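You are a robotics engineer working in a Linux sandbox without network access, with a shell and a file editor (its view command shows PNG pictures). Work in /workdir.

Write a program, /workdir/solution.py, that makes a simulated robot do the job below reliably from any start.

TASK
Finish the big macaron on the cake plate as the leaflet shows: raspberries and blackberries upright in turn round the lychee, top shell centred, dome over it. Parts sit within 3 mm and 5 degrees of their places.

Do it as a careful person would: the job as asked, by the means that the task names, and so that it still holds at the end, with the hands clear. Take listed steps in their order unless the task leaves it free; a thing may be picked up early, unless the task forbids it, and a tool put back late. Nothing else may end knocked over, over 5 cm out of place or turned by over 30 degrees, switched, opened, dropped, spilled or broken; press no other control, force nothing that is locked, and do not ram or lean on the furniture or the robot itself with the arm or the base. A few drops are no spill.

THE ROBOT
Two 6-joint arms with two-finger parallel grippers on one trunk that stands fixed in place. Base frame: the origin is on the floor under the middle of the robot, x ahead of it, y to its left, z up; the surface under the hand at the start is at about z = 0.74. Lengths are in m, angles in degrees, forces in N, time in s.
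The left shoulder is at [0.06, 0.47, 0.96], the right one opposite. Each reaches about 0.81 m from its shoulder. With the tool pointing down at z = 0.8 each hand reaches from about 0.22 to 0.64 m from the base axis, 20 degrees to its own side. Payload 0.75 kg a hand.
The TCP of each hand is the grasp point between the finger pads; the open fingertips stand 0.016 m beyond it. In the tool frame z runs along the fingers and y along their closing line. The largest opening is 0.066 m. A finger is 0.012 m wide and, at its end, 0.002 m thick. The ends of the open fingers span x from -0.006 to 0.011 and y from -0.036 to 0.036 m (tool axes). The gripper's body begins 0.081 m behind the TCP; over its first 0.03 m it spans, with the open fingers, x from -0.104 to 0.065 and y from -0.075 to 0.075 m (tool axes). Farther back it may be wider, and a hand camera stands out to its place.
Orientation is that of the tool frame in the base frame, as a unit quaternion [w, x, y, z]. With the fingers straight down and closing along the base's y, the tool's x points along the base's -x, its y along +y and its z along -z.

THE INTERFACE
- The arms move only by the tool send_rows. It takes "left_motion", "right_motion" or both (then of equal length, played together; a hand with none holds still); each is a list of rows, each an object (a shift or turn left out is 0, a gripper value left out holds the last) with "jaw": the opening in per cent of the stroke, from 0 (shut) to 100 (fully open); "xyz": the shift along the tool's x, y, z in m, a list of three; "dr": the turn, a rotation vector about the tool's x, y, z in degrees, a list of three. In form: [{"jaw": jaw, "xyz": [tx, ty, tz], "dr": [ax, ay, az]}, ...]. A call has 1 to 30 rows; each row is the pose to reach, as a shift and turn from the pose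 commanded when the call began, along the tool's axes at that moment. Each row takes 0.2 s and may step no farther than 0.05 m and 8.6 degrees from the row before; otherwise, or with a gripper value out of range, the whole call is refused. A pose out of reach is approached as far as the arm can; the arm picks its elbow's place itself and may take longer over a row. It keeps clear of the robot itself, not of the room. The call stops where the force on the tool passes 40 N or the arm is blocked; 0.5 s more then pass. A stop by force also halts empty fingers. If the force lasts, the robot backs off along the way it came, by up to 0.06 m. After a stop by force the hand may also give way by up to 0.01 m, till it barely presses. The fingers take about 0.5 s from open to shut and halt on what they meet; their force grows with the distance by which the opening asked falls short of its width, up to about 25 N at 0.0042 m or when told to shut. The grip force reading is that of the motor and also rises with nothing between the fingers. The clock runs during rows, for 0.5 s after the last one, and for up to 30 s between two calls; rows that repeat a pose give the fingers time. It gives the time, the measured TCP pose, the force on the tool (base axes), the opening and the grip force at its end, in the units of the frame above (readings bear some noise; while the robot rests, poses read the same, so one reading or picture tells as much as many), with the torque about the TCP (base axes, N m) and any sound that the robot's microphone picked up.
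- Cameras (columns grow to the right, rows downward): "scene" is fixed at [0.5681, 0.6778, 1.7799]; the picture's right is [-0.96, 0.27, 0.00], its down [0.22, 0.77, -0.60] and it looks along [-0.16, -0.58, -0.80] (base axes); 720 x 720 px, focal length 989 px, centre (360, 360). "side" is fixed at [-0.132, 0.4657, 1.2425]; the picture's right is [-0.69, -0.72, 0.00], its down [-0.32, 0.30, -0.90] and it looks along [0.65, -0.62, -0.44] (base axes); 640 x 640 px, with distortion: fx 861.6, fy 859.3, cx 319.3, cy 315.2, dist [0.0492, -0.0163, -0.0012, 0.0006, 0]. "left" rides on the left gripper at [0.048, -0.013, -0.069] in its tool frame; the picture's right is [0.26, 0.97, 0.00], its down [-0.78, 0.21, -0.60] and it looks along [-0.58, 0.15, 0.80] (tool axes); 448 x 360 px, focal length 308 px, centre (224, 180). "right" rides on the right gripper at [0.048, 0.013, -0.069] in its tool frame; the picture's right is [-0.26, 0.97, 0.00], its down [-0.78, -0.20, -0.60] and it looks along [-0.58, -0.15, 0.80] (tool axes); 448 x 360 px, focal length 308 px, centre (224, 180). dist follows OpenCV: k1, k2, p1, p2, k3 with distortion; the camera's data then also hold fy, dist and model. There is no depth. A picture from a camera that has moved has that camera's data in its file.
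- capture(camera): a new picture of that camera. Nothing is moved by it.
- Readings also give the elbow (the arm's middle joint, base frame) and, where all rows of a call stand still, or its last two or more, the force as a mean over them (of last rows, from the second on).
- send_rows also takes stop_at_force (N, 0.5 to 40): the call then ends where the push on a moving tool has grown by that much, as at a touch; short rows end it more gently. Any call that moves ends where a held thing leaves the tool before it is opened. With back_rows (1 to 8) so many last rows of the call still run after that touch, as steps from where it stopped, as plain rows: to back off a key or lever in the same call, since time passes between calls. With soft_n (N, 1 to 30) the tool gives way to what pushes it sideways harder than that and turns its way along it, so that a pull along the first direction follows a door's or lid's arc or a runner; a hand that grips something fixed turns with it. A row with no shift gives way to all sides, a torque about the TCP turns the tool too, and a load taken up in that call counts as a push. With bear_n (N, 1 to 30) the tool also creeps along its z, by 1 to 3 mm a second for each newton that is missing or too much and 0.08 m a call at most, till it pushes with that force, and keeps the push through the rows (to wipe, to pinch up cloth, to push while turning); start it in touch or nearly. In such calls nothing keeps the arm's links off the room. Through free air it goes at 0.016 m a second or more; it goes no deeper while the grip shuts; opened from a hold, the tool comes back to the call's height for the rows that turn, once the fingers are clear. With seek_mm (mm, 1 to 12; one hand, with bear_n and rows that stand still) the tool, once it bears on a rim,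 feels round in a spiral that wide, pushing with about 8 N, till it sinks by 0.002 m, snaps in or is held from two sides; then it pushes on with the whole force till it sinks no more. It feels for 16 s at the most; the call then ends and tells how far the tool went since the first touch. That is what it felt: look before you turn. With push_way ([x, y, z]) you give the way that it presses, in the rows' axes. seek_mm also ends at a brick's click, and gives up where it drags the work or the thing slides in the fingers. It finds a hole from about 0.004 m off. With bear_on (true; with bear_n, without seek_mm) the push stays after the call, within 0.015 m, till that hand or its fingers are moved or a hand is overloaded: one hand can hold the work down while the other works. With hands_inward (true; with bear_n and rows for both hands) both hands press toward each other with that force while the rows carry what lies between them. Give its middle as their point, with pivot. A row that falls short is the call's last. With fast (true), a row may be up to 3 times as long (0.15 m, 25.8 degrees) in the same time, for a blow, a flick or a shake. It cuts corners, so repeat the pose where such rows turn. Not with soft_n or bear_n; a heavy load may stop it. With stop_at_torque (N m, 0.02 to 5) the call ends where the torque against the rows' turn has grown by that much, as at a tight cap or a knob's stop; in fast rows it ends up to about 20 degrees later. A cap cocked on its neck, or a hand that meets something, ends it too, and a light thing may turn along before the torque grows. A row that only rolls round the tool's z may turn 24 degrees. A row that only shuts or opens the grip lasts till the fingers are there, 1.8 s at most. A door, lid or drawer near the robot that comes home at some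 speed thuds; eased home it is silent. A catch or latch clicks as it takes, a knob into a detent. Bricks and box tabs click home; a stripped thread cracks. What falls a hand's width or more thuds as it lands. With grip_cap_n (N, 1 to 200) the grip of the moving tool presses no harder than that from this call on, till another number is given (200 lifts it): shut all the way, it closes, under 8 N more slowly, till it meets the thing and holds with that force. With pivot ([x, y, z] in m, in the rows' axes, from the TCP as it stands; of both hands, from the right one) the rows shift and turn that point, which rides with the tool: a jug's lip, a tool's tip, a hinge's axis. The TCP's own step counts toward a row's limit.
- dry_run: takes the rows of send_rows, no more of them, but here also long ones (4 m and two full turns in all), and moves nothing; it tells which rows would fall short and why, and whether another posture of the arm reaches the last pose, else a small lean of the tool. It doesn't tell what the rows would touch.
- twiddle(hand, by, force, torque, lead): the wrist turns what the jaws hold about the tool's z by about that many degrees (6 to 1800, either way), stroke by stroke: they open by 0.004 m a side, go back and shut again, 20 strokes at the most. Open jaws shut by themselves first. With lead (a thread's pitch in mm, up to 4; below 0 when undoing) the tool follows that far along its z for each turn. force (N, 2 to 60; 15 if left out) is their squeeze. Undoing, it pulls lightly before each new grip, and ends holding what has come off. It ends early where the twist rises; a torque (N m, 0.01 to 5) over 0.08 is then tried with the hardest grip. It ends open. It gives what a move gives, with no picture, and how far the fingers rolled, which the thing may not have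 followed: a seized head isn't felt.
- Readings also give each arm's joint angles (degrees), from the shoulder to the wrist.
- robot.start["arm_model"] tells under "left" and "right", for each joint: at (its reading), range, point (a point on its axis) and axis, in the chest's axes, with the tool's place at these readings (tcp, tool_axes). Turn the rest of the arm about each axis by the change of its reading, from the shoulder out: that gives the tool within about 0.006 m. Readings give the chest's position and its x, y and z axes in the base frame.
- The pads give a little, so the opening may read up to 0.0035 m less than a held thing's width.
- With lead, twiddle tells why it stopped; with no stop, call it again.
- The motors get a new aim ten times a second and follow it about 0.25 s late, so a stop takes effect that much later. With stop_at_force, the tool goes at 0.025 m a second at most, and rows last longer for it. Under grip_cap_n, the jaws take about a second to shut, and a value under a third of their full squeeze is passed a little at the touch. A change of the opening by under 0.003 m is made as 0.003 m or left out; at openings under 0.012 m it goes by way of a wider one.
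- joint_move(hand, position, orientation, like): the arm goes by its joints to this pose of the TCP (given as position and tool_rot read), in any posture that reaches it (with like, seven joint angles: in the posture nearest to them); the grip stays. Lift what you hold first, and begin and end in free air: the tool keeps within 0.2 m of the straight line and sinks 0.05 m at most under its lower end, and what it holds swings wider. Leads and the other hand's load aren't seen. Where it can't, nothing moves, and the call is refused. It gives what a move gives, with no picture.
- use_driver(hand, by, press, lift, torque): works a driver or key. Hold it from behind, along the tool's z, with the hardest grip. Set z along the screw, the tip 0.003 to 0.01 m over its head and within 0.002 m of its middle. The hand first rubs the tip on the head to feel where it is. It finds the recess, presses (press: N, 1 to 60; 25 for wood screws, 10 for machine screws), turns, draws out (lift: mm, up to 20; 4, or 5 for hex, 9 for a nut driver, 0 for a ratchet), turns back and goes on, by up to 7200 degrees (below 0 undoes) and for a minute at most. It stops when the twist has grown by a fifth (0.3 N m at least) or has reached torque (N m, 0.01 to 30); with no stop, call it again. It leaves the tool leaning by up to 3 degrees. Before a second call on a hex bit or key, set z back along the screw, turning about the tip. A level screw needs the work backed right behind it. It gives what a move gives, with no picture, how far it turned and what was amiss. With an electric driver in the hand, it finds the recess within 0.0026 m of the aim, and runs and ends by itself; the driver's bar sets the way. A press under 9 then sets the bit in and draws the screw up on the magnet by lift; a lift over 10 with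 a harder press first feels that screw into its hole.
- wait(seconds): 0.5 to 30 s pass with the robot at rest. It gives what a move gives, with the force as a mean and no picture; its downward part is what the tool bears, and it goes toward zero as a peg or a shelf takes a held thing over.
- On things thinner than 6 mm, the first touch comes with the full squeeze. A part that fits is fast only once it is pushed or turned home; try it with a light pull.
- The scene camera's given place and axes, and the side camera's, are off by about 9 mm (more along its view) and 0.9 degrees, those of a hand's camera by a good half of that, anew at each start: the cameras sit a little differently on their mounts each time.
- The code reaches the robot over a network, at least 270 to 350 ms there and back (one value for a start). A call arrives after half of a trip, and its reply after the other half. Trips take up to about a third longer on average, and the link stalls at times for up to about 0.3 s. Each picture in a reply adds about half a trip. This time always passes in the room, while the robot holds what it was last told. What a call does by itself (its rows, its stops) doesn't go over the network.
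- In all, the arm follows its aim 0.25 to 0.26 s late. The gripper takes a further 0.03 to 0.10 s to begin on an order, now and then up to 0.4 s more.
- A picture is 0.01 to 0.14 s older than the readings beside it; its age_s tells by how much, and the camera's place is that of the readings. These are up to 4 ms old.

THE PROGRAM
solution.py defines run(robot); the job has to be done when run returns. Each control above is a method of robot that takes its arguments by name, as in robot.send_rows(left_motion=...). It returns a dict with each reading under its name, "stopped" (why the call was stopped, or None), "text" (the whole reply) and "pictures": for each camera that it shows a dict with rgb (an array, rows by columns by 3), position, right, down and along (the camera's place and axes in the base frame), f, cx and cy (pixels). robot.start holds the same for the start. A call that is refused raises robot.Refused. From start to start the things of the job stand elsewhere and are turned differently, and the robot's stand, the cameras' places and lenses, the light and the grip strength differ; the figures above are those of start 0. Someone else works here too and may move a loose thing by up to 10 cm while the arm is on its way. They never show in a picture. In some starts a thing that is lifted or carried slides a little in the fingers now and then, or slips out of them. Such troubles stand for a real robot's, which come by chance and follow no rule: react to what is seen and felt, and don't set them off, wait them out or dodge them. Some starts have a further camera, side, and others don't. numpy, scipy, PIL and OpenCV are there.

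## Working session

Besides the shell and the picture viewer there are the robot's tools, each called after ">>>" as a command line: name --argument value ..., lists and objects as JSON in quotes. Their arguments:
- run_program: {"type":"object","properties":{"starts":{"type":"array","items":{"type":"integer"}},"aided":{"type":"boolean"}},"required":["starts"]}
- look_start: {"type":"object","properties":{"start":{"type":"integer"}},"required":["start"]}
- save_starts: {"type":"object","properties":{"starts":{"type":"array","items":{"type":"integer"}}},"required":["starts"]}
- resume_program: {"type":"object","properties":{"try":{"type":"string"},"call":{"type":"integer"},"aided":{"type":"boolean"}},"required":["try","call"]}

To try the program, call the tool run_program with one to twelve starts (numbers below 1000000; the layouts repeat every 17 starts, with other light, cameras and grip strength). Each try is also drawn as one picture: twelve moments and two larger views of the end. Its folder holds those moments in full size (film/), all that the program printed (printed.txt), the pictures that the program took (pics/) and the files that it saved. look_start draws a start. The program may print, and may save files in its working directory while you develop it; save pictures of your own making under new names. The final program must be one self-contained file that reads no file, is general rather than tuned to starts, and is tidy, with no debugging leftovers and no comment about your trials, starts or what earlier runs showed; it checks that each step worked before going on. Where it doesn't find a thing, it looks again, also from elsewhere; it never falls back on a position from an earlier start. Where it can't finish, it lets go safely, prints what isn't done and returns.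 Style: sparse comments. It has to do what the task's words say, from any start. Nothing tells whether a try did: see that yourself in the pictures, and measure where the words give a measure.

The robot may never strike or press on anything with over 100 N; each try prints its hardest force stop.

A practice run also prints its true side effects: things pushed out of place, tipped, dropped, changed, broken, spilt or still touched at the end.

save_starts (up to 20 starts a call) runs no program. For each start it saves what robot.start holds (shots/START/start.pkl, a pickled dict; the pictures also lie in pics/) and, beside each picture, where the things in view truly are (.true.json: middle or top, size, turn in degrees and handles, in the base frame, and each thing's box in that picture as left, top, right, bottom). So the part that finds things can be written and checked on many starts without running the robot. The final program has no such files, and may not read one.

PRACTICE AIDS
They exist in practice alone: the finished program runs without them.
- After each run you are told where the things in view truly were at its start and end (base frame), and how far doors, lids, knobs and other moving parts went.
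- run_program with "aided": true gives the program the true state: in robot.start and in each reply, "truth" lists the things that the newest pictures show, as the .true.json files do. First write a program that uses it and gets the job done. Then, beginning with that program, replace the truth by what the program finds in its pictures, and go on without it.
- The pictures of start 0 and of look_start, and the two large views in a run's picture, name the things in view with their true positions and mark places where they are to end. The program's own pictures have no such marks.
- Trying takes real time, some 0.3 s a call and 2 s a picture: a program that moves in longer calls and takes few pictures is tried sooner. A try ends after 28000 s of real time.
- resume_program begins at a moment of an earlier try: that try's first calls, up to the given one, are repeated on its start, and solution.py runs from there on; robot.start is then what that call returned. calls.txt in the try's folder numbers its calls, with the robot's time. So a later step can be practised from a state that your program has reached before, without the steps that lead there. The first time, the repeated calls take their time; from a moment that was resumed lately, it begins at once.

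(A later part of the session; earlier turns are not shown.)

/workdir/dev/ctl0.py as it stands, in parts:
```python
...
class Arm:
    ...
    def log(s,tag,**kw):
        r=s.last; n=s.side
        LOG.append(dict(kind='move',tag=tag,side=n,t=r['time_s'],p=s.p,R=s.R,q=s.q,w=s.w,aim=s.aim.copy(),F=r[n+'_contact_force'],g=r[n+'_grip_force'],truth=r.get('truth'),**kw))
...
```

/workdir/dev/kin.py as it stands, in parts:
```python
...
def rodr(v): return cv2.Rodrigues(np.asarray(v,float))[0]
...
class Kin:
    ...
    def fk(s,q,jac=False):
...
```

```bash
cd /workdir; cat > /tmp/c.py <<'E'
import sys; sys.path.insert(0,'dev')
import pickle
from kin import *
np.set_printoptions(precision=2,suppress=True,linewidth=200)
d=pickle.load(open('runs/005_start0/log.pkl','rb'))
for j in (2,1,0):
    E=[e for e in d['log'] if e['tag']=='tick%d'%j]
    print(j,np.degrees([e['aim'][j]-E[0]['aim'][j] for e in E])); print(' ',np.degrees([e['q'][j]-E[0]['q'][j] for e in E]))
for s in (0,15):
  d=pickle.load(open(f'runs/005_start{s}/log.pkl','rb'))
  for tag in ['big','down','fix0','fix1','fix2']:
    E=[e for e in d['log'] if e['tag']==tag and e['kind']=='move' and e['side']=='left'][:14]
    er=np.array([e['p']-e['wp'] for e in E])*1e3; eq=np.degrees([e['q']-e['want'] for e in E])
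    print(s,tag,'rms',np.sqrt((er**2).mean(0)),'max',abs(er).max(0),'q rms',np.sqrt((eq**2).mean(0)))
for e in [e for e in d['log'] if e['kind']=='move' and e['tag'] in ['big','down','fix0','fix1','fix2']][:32]:
    print('%5s'%e['tag'],(e['p']-e['wp'])*1e3,'need',np.degrees(e['want']-e['q0'])[[0,1,2,4]],'got',np.degrees(e['q']-e['q0'])[[0,1,2,4]],'e',np.degrees(e['aim']-e['q'])[[0,1,2,4]])
ims=[]
for s in (0,15):
  d=pickle.load(open(f'runs/005_start{s}/log.pkl','rb'))
  if s==0: ims+=[e['pic']['rgb'][:,:,::-1] for e in d['log'] if e['kind']=='pic' and e['tag'] in('lychee','raspberry','blackberry','shell','dome')]
  else: ims+=[e['pic']['rgb'][:,:,::-1] for e in d['log'] if e['kind']=='pic' and e['tag'] in('dome')][-3:-1]
cv2.imwrite('/tmp/m.png',np.vstack([np.hstack(ims[i*4:i*4+4]) for i in range(4)]))
E
python3 /tmp/c.py
```

```text
2 [ 0.   -0.3  -0.33 -0.36 -0.39 -0.42 -0.45 -0.48 -0.51 -0.54 -0.57 -0.6  -0.63 -0.66 -0.69 -0.72]
  [ 0.   -0.32 -0.42 -0.43 -0.51 -0.42 -0.52 -0.61 -0.67 -0.58 -0.62 -0.7  -0.64 -0.8  -0.7  -0.77]
1 [0.   0.3  0.33 0.36 0.39 0.42 0.45 0.48 0.51 0.54 0.57 0.6  0.63 0.66 0.69 0.72]
  [0.   0.14 0.14 0.09 0.1  0.12 0.14 0.14 0.15 0.15 0.16 0.17 0.23 0.24 0.14 0.13]
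0 [0.   0.3  0.33 0.36 0.39 0.42 0.45 0.48 0.51 0.54 0.57 0.6  0.63 0.66 0.69 0.72]
  [0.   0.31 0.3  0.3  0.32 0.33 0.48 0.47 0.47 0.65 0.65 0.65 0.65 0.66 0.75 0.74]
0 big rms [0.92 0.94 1.16] max [1.72 1.58 2.66] q rms [0.12 0.16 0.2  0.19 0.23 0.24]
0 down rms [0.4  0.43 0.99] max [0.77 1.03 1.62] q rms [0.08 0.16 0.24 0.09 0.29 0.17]
0 fix0 rms [0.32 0.36 0.52] max [0.63 0.68 1.3 ] q rms [0.07 0.06 0.07 0.16 0.14 0.17]
0 fix1 rms [0.56 0.5  0.94] max [0.94 1.05 1.79] q rms [0.07 0.05 0.24 0.15 0.28 0.19]
0 fix2 rms [0.6  0.69 1.03] max [1.21 1.49 2.22] q rms [0.07 0.07 0.25 0.16 0.29 0.15]
15 big rms [0.99 1.16 1.3 ] max [1.54 2.58 2.65] q rms [0.11 0.09 0.21 0.19 0.17 0.19]
15 down rms [0.68 0.94 1.34] max [1.89 1.88 2.68] q rms [0.09 0.14 0.22 0.15 0.24 0.2 ]
15 fix0 rms [0.64 0.76 1.09] max [1.07 1.83 2.15] q rms [0.09 0.12 0.17 0.17 0.23 0.16]
15 fix1 rms [1.24 0.82 1.07] max [2.89 2.16 2.21] q rms [0.1  0.12 0.3  0.16 0.24 0.24]
15 fix2 rms [0.71 0.85 0.9 ] max [1.63 2.22 2.02] q rms [0.06 0.13 0.25 0.19 0.22 0.21]
  big [-0.5 -0.6  0.1] need [ 10.7   49.92 -38.8  -12.32] got [ 10.73  49.97 -38.91 -12.2 ] e [ 0.12 -0.4  -0.69  0.1 ]
  big [-1.11  1.57 -2.38] need [-2.92 -3.15  2.76  1.58] got [-2.9  -3.06  3.09  1.54] e [-0.16 -2.   -0.31  0.21]
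 down [ 1.89 -0.23  1.42] need [-0.02  1.61  0.72 -2.72] got [-0.16  1.66  0.33 -2.53] e [-0.02 -0.51  0.25 -0.44]
 fix0 [-0.61  0.27 -1.68] need [ 0.14 -0.05  0.4  -0.19] got [ 0.08  0.06  0.54 -0.32] e [ 0.21 -2.1  -0.09 -0.21]
 fix1 [-0.51 -0.93  0.02] need [ 0.06 -0.11 -0.14  0.13] got [ 0.31 -0.1  -0.17  0.09] e [-0.06 -2.05 -0.83  0.2 ]
 fix2 [0.29 0.67 0.32] need [-0.24 -0.02  0.03  0.04] got [-0.41 -0.01 -0.04  0.23] e [-0.07 -2.06  0.07 -0.01]
  big [ 0.89 -0.43 -0.18] need [-0.1   1.3  -5.44  4.02] got [-0.02  1.4  -5.59  3.92] e [-0.15 -0.65 -0.66  0.18]
 down [-1.11  1.67 -2.68] need [-0.08  1.57  1.17 -2.6 ] got [-0.25  1.84  1.22 -2.3 ] e [ 0.02 -0.87  0.06 -0.61]
 fix0 [ 0.69 -1.83 -0.78] need [ 0.17 -0.28 -0.04 -0.3 ] got [ 0.39 -0.03 -0.34 -0.5 ] e [ 0.01 -2.48 -0.46 -0.25]
 fix1 [-1.51  0.67 -0.38] need [-0.22 -0.24  0.29  0.2 ] got [-0.22 -0.39  0.65  0.17] e [-0.17 -2.21 -0.12  0.11]
 fix2 [ 0.69 -0.23  2.02] need [ 0.01  0.14 -0.35  0.03] got [-0.04 -0.08 -0.36  0.  ] e [-0.12 -0.56 -0.78  0.12]
  big [-0.19  1.12 -0.87] need [ 1.14 -2.82  0.82  2.26] got [ 1.15 -2.87  1.09  2.12] e [ 0.11 -2.12 -0.22  0.24]
 down [ 0.71 -1.88  1.63] need [-0.01  1.72  0.78 -2.59] got [ 0.08  1.76  0.37 -2.47] e [ 0.03 -0.69  0.33 -0.38]
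 fix0 [ 0.81 -1.58  0.83] need [-0.09 -0.04  0.41 -0.12] got [-0.11 -0.02  0.2  -0.28] e [-0.15 -2.19  0.34 -0.17]
 fix1 [-0.69  0.82 -0.87] need [ 0.03 -0.02  0.21  0.16] got [0.02 0.02 0.31 0.27] e [ 0.14 -2.23  0.13  0.09]
 fix2 [ 0.91 -0.98  0.83] need [ 0.   -0.04 -0.1  -0.11] got [ 0.02 -0.1  -0.17 -0.35] e [ 0.12 -2.12 -0.59 -0.06]
  big [-1.47  0.76 -0.71] need [ 2.5  -3.01  2.21  1.16] got [ 2.57 -3.07  2.47  1.22] e [ 0.06 -2.08 -0.05  0.21]
 down [0.43 1.16 0.29] need [-0.07  1.81  0.72 -2.78] got [-0.23  1.82  0.65 -2.51] e [-0.04 -0.62  0.15 -0.48]
 fix0 [-1.07 -0.54 -1.01] need [ 0.16 -0.    0.07 -0.28] got [ 0.31 -0.04  0.35 -0.63] e [ 0.03 -0.59 -0.16  0.  ]
 fix1 [-0.27 -0.04 -0.21] need [-0.15  0.03 -0.28  0.35] got [-0.12  0.02 -0.22  0.3 ] e [-0.22 -0.61 -0.92  0.32]
 fix2 [-0.17 -1.04  0.99] need [-0.03  0.01 -0.06  0.05] got [ 0.01  0.08 -0.4   0.38] e [-0.24 -0.68 -0.55 -0.04]
  big [1.11 0.45 0.59] need [-1.11  0.74 -4.98  4.18] got [-1.24  0.78 -5.17  4.34] e [-0.1  -0.65 -0.53 -0.03]
 down [-0.19 -1.05  0.39] need [ 0.12  1.65  1.19 -2.84] got [ 0.22  1.74  0.94 -2.68] e [ 0.04 -0.72  0.46 -0.55]
 fix0 [ 0.91  0.25 -0.71] need [-0.1  -0.09  0.25 -0.16] got [-0.18 -0.01  0.26 -0.35] e [-0.13 -2.25  0.33 -0.28]
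 fix1 [-2.89  0.25 -2.21] need [ 0.08 -0.07 -0.01  0.19] got [ 0.2  -0.02  0.36  0.18] e [ 0.01 -2.27 -0.04  0.08]
 fix2 [-0.59  0.45 -0.21] need [-0.12 -0.05 -0.37  0.01] got [-0.18 -0.05 -0.33  0.16] e [-0.18 -2.24 -0.55 -0.07]
  big [ 1.54  1.51 -0.06] need [ 0.07 -2.81 -1.54  4.15] got [-0.05 -2.84 -1.47  4.07] e [-0.06 -2.21 -0.6   0.15]
 down [-0.56  0.21  1.34] need [ 0.12  1.62  1.11 -2.69] got [ 0.14  1.4   1.23 -2.6 ] e [ 0.06 -0.51  0.15 -0.42]
 fix0 [-0.36 -0.19  0.14] need [-0.03  0.22 -0.13 -0.09] got [-0.02  0.14 -0.   -0.2 ] e [-0.23 -0.54 -0.75 -0.26]
 fix1 [0.64 0.01 0.24] need [-0.01  0.08 -0.12  0.11] got [-0.04 -0.03  0.03 -0.18] e [-0.2  -0.47 -0.84  0.42]
 fix2 [ 0.04 -0.79  0.14] need [ 0.03  0.11 -0.15  0.3 ] got [-0.02  0.07 -0.11  0.08] e [ 0.12 -0.49 -0.81  0.49]
  big [-0.78  2.58 -2.65] need [ 7.08 -2.82  2.92  0.12] got [ 7.07 -2.68  3.22  0.28] e [ 0.11 -2.14 -0.25  0.22]
```

View /tmp/m.png

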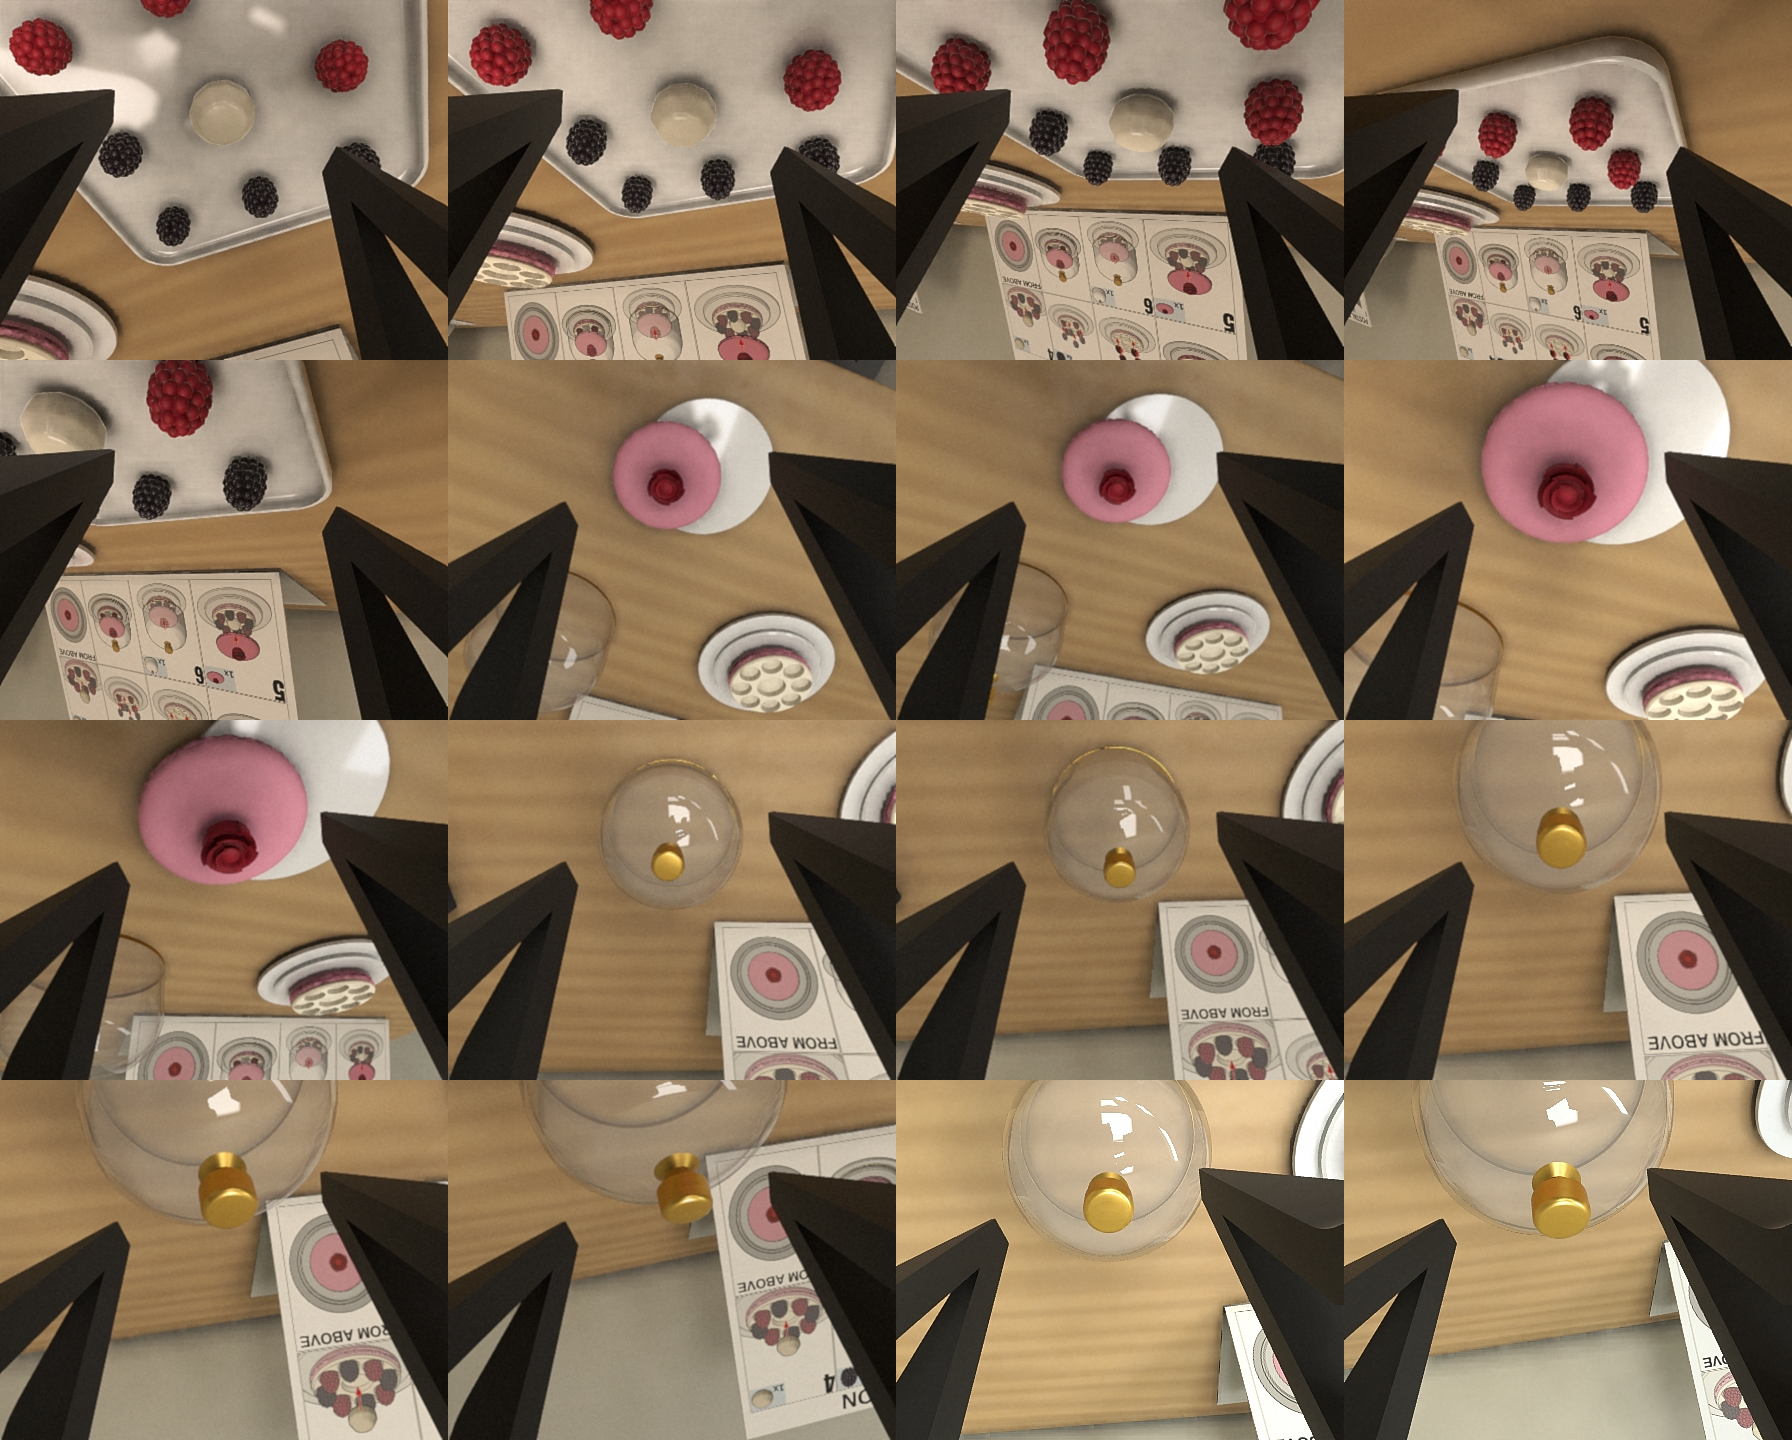

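```bash
cd /workdir; cat > /tmp/c.py <<'E'
import sys; sys.path.insert(0,'dev')
import pickle
from kin import *
np.set_printoptions(precision=2,suppress=True,linewidth=200)
def loads(K,q):
    p,R,J=K.fk(q,True)
    # vertical lever of each joint on elbow, wrist, hand mass
    ax=J[3:].T; out=[]
    Rr=np.eye(3);t=np.zeros(3);pt=[]
    for i in range(6):
        pt.append(Rr@K.pt[i]+t); Ri=rodr(K.ax[i]*(q[i]-K.at[i])); t=t+Rr@(K.pt[i]-Ri@K.pt[i]); Rr=Rr@Ri
    M=[pt[2],pt[4],p+R@[0,0,-.12],p+R@[-.1,0,-.12]]
    return np.array([[np.cross(ax[j],m-pt[j])[2]*(j<(2,4,6,6)[i]) for i,m in enumerate(M)] for j in range(6)])
rows=[]
for s in (0,15):
  d=pickle.load(open(f'runs/005_start{s}/log.pkl','rb')); K={n:Kin(d['start'],n) for n in('left','right')}
  bad=False
  for e in d['log']:
    if e['kind']=='move' and 'sg' in e:
        if e['side']=='left' and e['tag']=='look': bad=True
        if bad and e['side']=='left': continue
        rows.append((s,e['side'],e['sg'],np.degrees(e['q']-e['q0']),np.degrees(e['aim']-e['q']),loads(K[e['side']],e['q']),e['n']))
for j in range(6):
  for sg in (1,-1):
    for lo,hi in [(.15,.6),(.6,100)]:
      R=[r for r in rows if r[2][j]==sg and lo<r[3][j]*sg<hi]
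      if len(R)<4: continue
      y=np.array([r[4][j] for r in R]); lv=np.array([r[5][j] for r in R]); x=lv@[.5,1,.5,.15]
      c=np.polyfit(x,y,1) if x.std()>.003 else [0,y.mean()]
      print(j,sg,lo,len(R),'mean %.2f sd %.2f'%(y.mean(),y.std()),'x %.3f..%.3f'%(x.min(),x.max()),'fit',np.array(c),'res %.2f'%(y-np.polyval(c,x)).std(),[ '%.2f'%np.mean([r[4][j] for r in R if r[:2]==k] or [np.nan]) for k in [(0,'left'),(0,'right'),(15,'left'),(15,'right')]])
E
python3 /tmp/c.py
cat > /tmp/b.py <<'E'
import pickle,numpy as np,cv2
d=pickle.load(open(f'runs/005_start0/log.pkl','rb'))
g=lambda t:[e['pic']['rgb'][:,:,::-1] for e in d['log'] if e['kind']=='pic' and e['tag']==t]
def z(im,x,y,r): return cv2.resize(im[::-1,::-1][360-y-r:360-y+r,448-x-r:448-x+r],(450,450),interpolation=cv2.INTER_CUBIC)
ims=[z(g('lychee')[2],180,50,50),z(g('lychee')[2],245,122,50),z(g('raspberry')[0],247,122,45),z(g('blackberry')[0],245,122,45),z(g('shell')[3],228,120,50),z(g('shell')[3],222,95,95),z(g('dome')[3],228,110,50),z(g('dome')[4],236,108,50)]
cv2.imwrite('/tmp/m.png',np.vstack([np.hstack(ims[i*4:i*4+4]) for i in range(2)]))
E
python3 /tmp/b.py
```

```text
0 1 0.15 24 mean 0.06 sd 0.09 x 0.000..0.000 fit [0.   0.06] res 0.09 ['-0.00', '0.18', '0.03', '0.06']
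0 1 0.6 16 mean 0.05 sd 0.12 x 0.000..0.000 fit [0.   0.05] res 0.12 ['0.04', '0.03', '0.12', '-0.09']
0 -1 0.15 23 mean -0.16 sd 0.08 x 0.000..0.000 fit [ 0.   -0.16] res 0.08 ['-0.20', '-0.13', '-0.11', '-0.21']
0 -1 0.6 18 mean -0.18 sd 0.10 x 0.000..0.000 fit [ 0.   -0.18] res 0.10 ['-0.20', '-0.17', '-0.15', '-0.23']
1 1 0.15 17 mean -0.37 sd 0.17 x -0.975..-0.421 fit [0.77 0.25] res 0.11 ['-0.43', '-0.31', '-0.57', '-0.11']
1 1 0.6 48 mean -0.42 sd 0.22 x -1.011..-0.448 fit [1.06 0.51] res 0.15 ['-0.40', '-0.12', '-0.61', '-0.19']
1 -1 0.15 4 mean -1.73 sd 0.46 x -1.007..-0.542 fit [2.35 0.18] res 0.08 ['nan', '-1.42', '-2.18', '-1.15']
1 -1 0.6 34 mean -1.77 sd 0.47 x -0.979..-0.358 fit [ 2.26 -0.  ] res 0.12 ['-2.07', '-1.24', '-2.17', '-1.28']
2 1 0.15 34 mean 0.03 sd 0.24 x -0.476..-0.424 fit [-13.09  -5.89] res 0.18 ['-0.08', 'nan', '0.15', '-0.05']
2 1 0.6 49 mean -0.00 sd 0.21 x -0.499..-0.316 fit [-0.1  -0.05] res 0.21 ['-0.02', '-0.02', '0.03', '-0.02']
2 -1 0.15 29 mean -0.76 sd 0.18 x -0.496..-0.313 fit [-0.14 -0.82] res 0.18 ['-0.86', '-0.71', '-0.70', '-0.65']
2 -1 0.6 30 mean -0.83 sd 0.24 x -0.499..-0.350 fit [ 0.45 -0.62] res 0.24 ['-0.99', '-0.87', '-0.57', '-0.89']
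3 1 0.15 43 mean 0.10 sd 0.11 x -0.007..0.007 fit [7.3  0.11] res 0.11 ['0.11', '0.12', '0.08', '0.11']
3 1 0.6 6 mean 0.01 sd 0.10 x -0.005..0.002 fit [0.   0.01] res 0.10 ['nan', '0.12', '-0.04', '-0.05']
3 -1 0.15 47 mean -0.07 sd 0.15 x -0.007..0.007 fit [ 3.97 -0.07] res 0.15 ['-0.06', '-0.23', '-0.06', '0.02']
3 -1 0.6 8 mean 0.06 sd 0.22 x -0.006..0.002 fit [0.   0.06] res 0.22 ['nan', '0.14', '0.08', '-0.03']
4 1 0.15 28 mean 0.21 sd 0.17 x -0.028..-0.005 fit [-3.35  0.16] res 0.17 ['0.29', '0.05', '0.15', '0.15']
4 1 0.6 33 mean 0.26 sd 0.19 x -0.042..-0.005 fit [6.05 0.36] res 0.18 ['0.32', '0.30', '0.21', '0.19']
4 -1 0.15 33 mean -0.15 sd 0.18 x -0.042..-0.013 fit [ 0.53 -0.14] res 0.18 ['-0.08', '-0.17', '-0.23', '-0.07']
4 -1 0.6 52 mean -0.21 sd 0.27 x -0.042..-0.006 fit [ 6.75 -0.1 ] res 0.27 ['-0.11', '-0.30', '-0.26', '-0.23']
5 1 0.15 40 mean 0.07 sd 0.23 x -0.000..0.000 fit [0.   0.07] res 0.23 ['-0.02', '0.34', '0.08', '0.07']
5 1 0.6 22 mean 0.02 sd 0.21 x -0.000..0.000 fit [0.   0.02] res 0.21 ['0.07', '-0.13', '0.08', '-0.08']
5 -1 0.15 44 mean -0.20 sd 0.20 x -0.000..0.000 fit [ 0.  -0.2] res 0.20 ['-0.34', '-0.12', '-0.11', '-0.13']
5 -1 0.6 27 mean -0.20 sd 0.27 x -0.000..0.000 fit [ 0.  -0.2] res 0.27 ['-0.36', '-0.02', '-0.19', '-0.18']
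```

View /tmp/m.png

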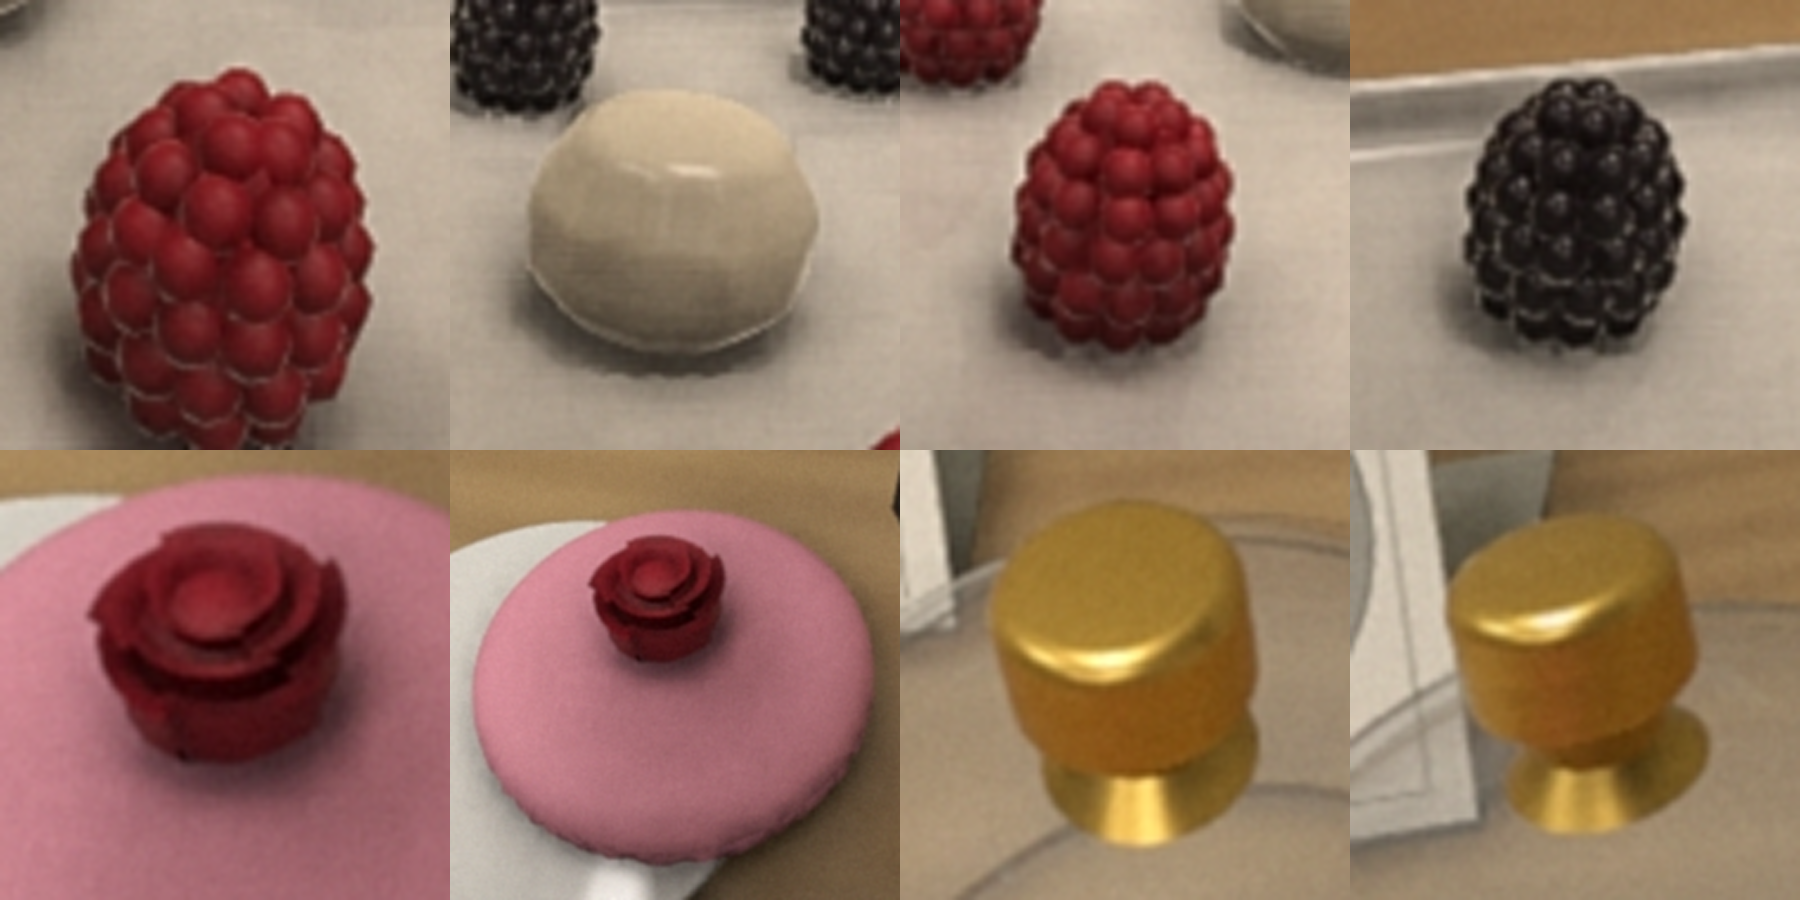

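```bash
cd /workdir; ls; ls dev runs; wc -l dev/*.py /tmp/*.py; cat dev/kin.py dev/vis0.py dev/ctl0.py
```

```text
dev
pics
runs
shots
solution.py
start0
dev:
ctl0.py
e1.py
e2.py
explib.py
kin.py
vis0.py

runs:
002_start3
003_start0
004_start0
004_start10
004_start4
005_start0
005_start13
005_start15
   59 dev/ctl0.py
   34 dev/e1.py
   34 dev/e2.py
   40 dev/explib.py
   28 dev/kin.py
   25 dev/vis0.py
   19 /tmp/a.py
    6 /tmp/b.py
   30 /tmp/c.py
   12 /tmp/d.py
   67 /tmp/e.py
   21 /tmp/f.py
   24 /tmp/g.py
   58 /tmp/h.py
   29 /tmp/r.py
  486 total
import numpy as np, cv2
from scipy.spatial.transform import Rotation as Rot
J6=[0,1,3,4,5,6]
def rodr(v): return cv2.Rodrigues(np.asarray(v,float))[0]
def rvec(R): return cv2.Rodrigues(np.asarray(R,float))[0].ravel()
class Kin:
    def __init__(s,start,side):
        m=start['arm_model'][side]; c=np.array(start['chest position']); A=np.array(start['chest axes']).T
        s.at=np.radians(m['at'])[J6]; s.pt=np.array(m['point'])[J6]@A.T+c; s.ax=np.array(m['axis'])[J6]@A.T
        s.ax/=np.linalg.norm(s.ax,axis=1)[:,None]
        s.p0=A@np.array(m['tcp'])+c; u,_,v=np.linalg.svd(A@np.array(m['tool_axes']).T); s.R0=u@v
        s.lim=np.radians(m['range'])[J6]
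    def fk(s,q,jac=False):
        R=np.eye(3); t=np.zeros(3); ax=[];pt=[]
        for i in range(6):
            ax.append(R@s.ax[i]); pt.append(R@s.pt[i]+t)
            Ri=rodr(s.ax[i]*(q[i]-s.at[i])); t=t+R@(s.pt[i]-Ri@s.pt[i]); R=R@Ri
        p=R@s.p0+t; R=R@s.R0
        if not jac: return p,R
        ax=np.array(ax); pt=np.array(pt)
        return p,R,np.vstack([np.cross(ax,p-pt).T,ax.T])
    def ik(s,p,R,q):
        q=q.copy()
        for i in range(50):
            pp,RR,J=s.fk(q,True); e=np.r_[p-pp,rvec(R@RR.T)]
            if np.abs(e).max()<1e-7: break
            d=np.linalg.solve(J.T@J+1e-6*np.eye(6),J.T@e); q+=d/max(1,np.abs(d).max()/.3)
        return q
import numpy as np, cv2
from kin import rodr, rvec
from scipy.optimize import least_squares
from scipy.ndimage import map_coordinates
class Cam:
    def __init__(s,pic=None,p=None,R=None):
        s.f=pic['f']; s.c=np.array([pic['cx'],pic['cy']]); s.rgb=pic['rgb']
        s.p=np.array(pic['position'],float) if p is None else p
        if R is None:
            u,_,v=np.linalg.svd(np.array([pic['right'],pic['down'],pic['along']]).T); R=u@v
        s.R=R
    def proj(s,X):
        Y=(X-s.p)@s.R
        return Y[...,:2]/Y[...,2:]*s.f+s.c-PIX
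    def ray(s,uv):
        uv=np.asarray(uv,float)
        d=np.concatenate([(uv+PIX-s.c)/s.f,np.ones(uv.shape[:-1]+(1,))],-1)
        return d@s.R.T
    def hit(s,uv,z):
        d=s.ray(uv); return s.p+d*((z-s.p[2])/d[...,2:])
PIX=0.5
def rectify(cam,img,c,z,half,res):
    g=np.arange(-half,half+res/2,res); X,Y=np.meshgrid(c[0]+g,c[1]+g)
    uv=cam.proj(np.stack([X,Y,np.full_like(X,z)],-1)).astype(np.float32)
    return cv2.remap(img,uv[...,0],uv[...,1],cv2.INTER_LINEAR)
import time, pickle, numpy as np, cv2
from scipy.spatial.transform import Rotation as Rot
rad=np.radians
DOWN=np.diag([-1.,1,-1])
def q2R(q): return Rot.from_quat([q[1],q[2],q[3],q[0]]).as_matrix()
def R2q(R):
    x,y,z,w=Rot.from_matrix(R).as_quat(); return [float(w),float(x),float(y),float(z)]
def orient(yaw,tilt=0,side=0):
    return Rot.from_euler('ZYX',[yaw,-tilt,side],degrees=True).as_matrix()@DOWN
LOG=[]
class Arm:
    def __init__(s,robot,side):
        s.r=robot; s.side=side; s.k=Kin(robot.start,side); s.upd(robot.start); s.aim=s.q.copy()
        s.bias=rad([0,-1.1,-.38,0,0,0]); s.half=rad([.15,.75,.42,.18,.22,.18])
    def upd(s,r):
        n=s.side; s.last=r
        s.p=np.array(r[n+'_position']); s.R=q2R(r[n+'_tool_rot']); s.w=r[n+'_grip_width']
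        s.q=s.k.ik(s.p,s.R,rad(r[n+'_joint angles'])[J6])
        if r['stopped']: print('STOP',r['stopped'])
        if 'short' in r['text']: print([l for l in r['text'].split('\n') if 'short' in l])
    def log(s,tag,**kw):
        r=s.last; n=s.side
        LOG.append(dict(kind='move',tag=tag,side=n,t=r['time_s'],p=s.p,R=s.R,q=s.q,w=s.w,aim=s.aim.copy(),F=r[n+'_contact_force'],g=r[n+'_grip_force'],truth=r.get('truth'),**kw))
    def jm(s,p,R):
        r=s.r.joint_move(hand=s.side,position=[float(v) for v in p],orientation=R2q(R),like=s.last[s.side+'_joint angles']); s.upd(r); s.aim=s.k.ik(np.array(p),R,s.q); s.log('jm')
    def send(s,aims,jaw=None,**kw):
        for i in range(0,len(aims),30):
            p0,R0=s.k.fk(s.aim); rows=[]
            for a in aims[i:i+30]:
                p,R=s.k.fk(a); rows.append({'xyz':(R0.T@(p-p0)).tolist(),'dr':np.degrees(rvec(R0.T@R)).tolist()})
            if jaw is not None: rows[0]['jaw']=jaw
            s.upd(s.r.send_rows(**{s.side+'_motion':rows},**kw)); s.aim=a.copy()
    def go(s,p,R,step=.025,hold=1,tag='',dead=.02):
        p=np.array(p,float); q0=s.q.copy(); rv=rvec(R@s.R.T)
        n=int(max(1,np.ceil(1.5*np.linalg.norm(p-s.p)/step),np.ceil(1.5*np.linalg.norm(rv)/rad(6))))
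        qs=[q0]
        for u in np.linspace(0,1,n+1)[1:]:
            u=u*u*(3-2*u); qs.append(s.k.ik(s.p+u*(p-s.p),rodr(rv*u)@s.R,qs[-1]))
        off=s.aim-q0; aims=[]; sg=np.zeros(6)
        for a,b in zip(qs,qs[1:]):
            mv=np.abs(b-a)>rad(dead); sg=np.where(mv,np.sign(b-a),sg)
            off=np.where(sg!=0,s.bias+sg*s.half,off)
            if not aims: aims.append(a+off)
            aims.append(b+off)
        s.send(aims+[aims[-1]]*hold)
        moved=(sg!=0)&((s.q-q0)*sg>rad(.05))
        e=s.aim-s.q-(s.bias+sg*s.half)
        s.log(tag,want=qs[-1],wp=p,sg=sg,q0=q0,bias=s.bias.copy(),n=n)
        s.bias=s.bias+np.where(sg!=0,e*.5,0)
    def jaw(s,w,hold=2,**kw):
        s.send([s.aim]*hold,jaw=float(np.clip(w/.066*100,0,100)),**kw); s.log('jaw')
    def cap(s,cam=None,tag=''):
        r=s.r.capture(camera=cam or s.side); pic=r['pictures'][cam or s.side]
        LOG.append(dict(kind='pic',tag=tag,side=s.side,cam=cam or s.side,pic=pic,p=s.p,R=s.R,q=s.q,w=s.w,truth=r.get('truth')))
        return pic
def save(robot):
    pickle.dump(dict(log=LOG,start=robot.start),open('log.pkl','wb'))
def thing(robot,name):
    return [t for t in robot.start['truth'] if t['name']==name]
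```

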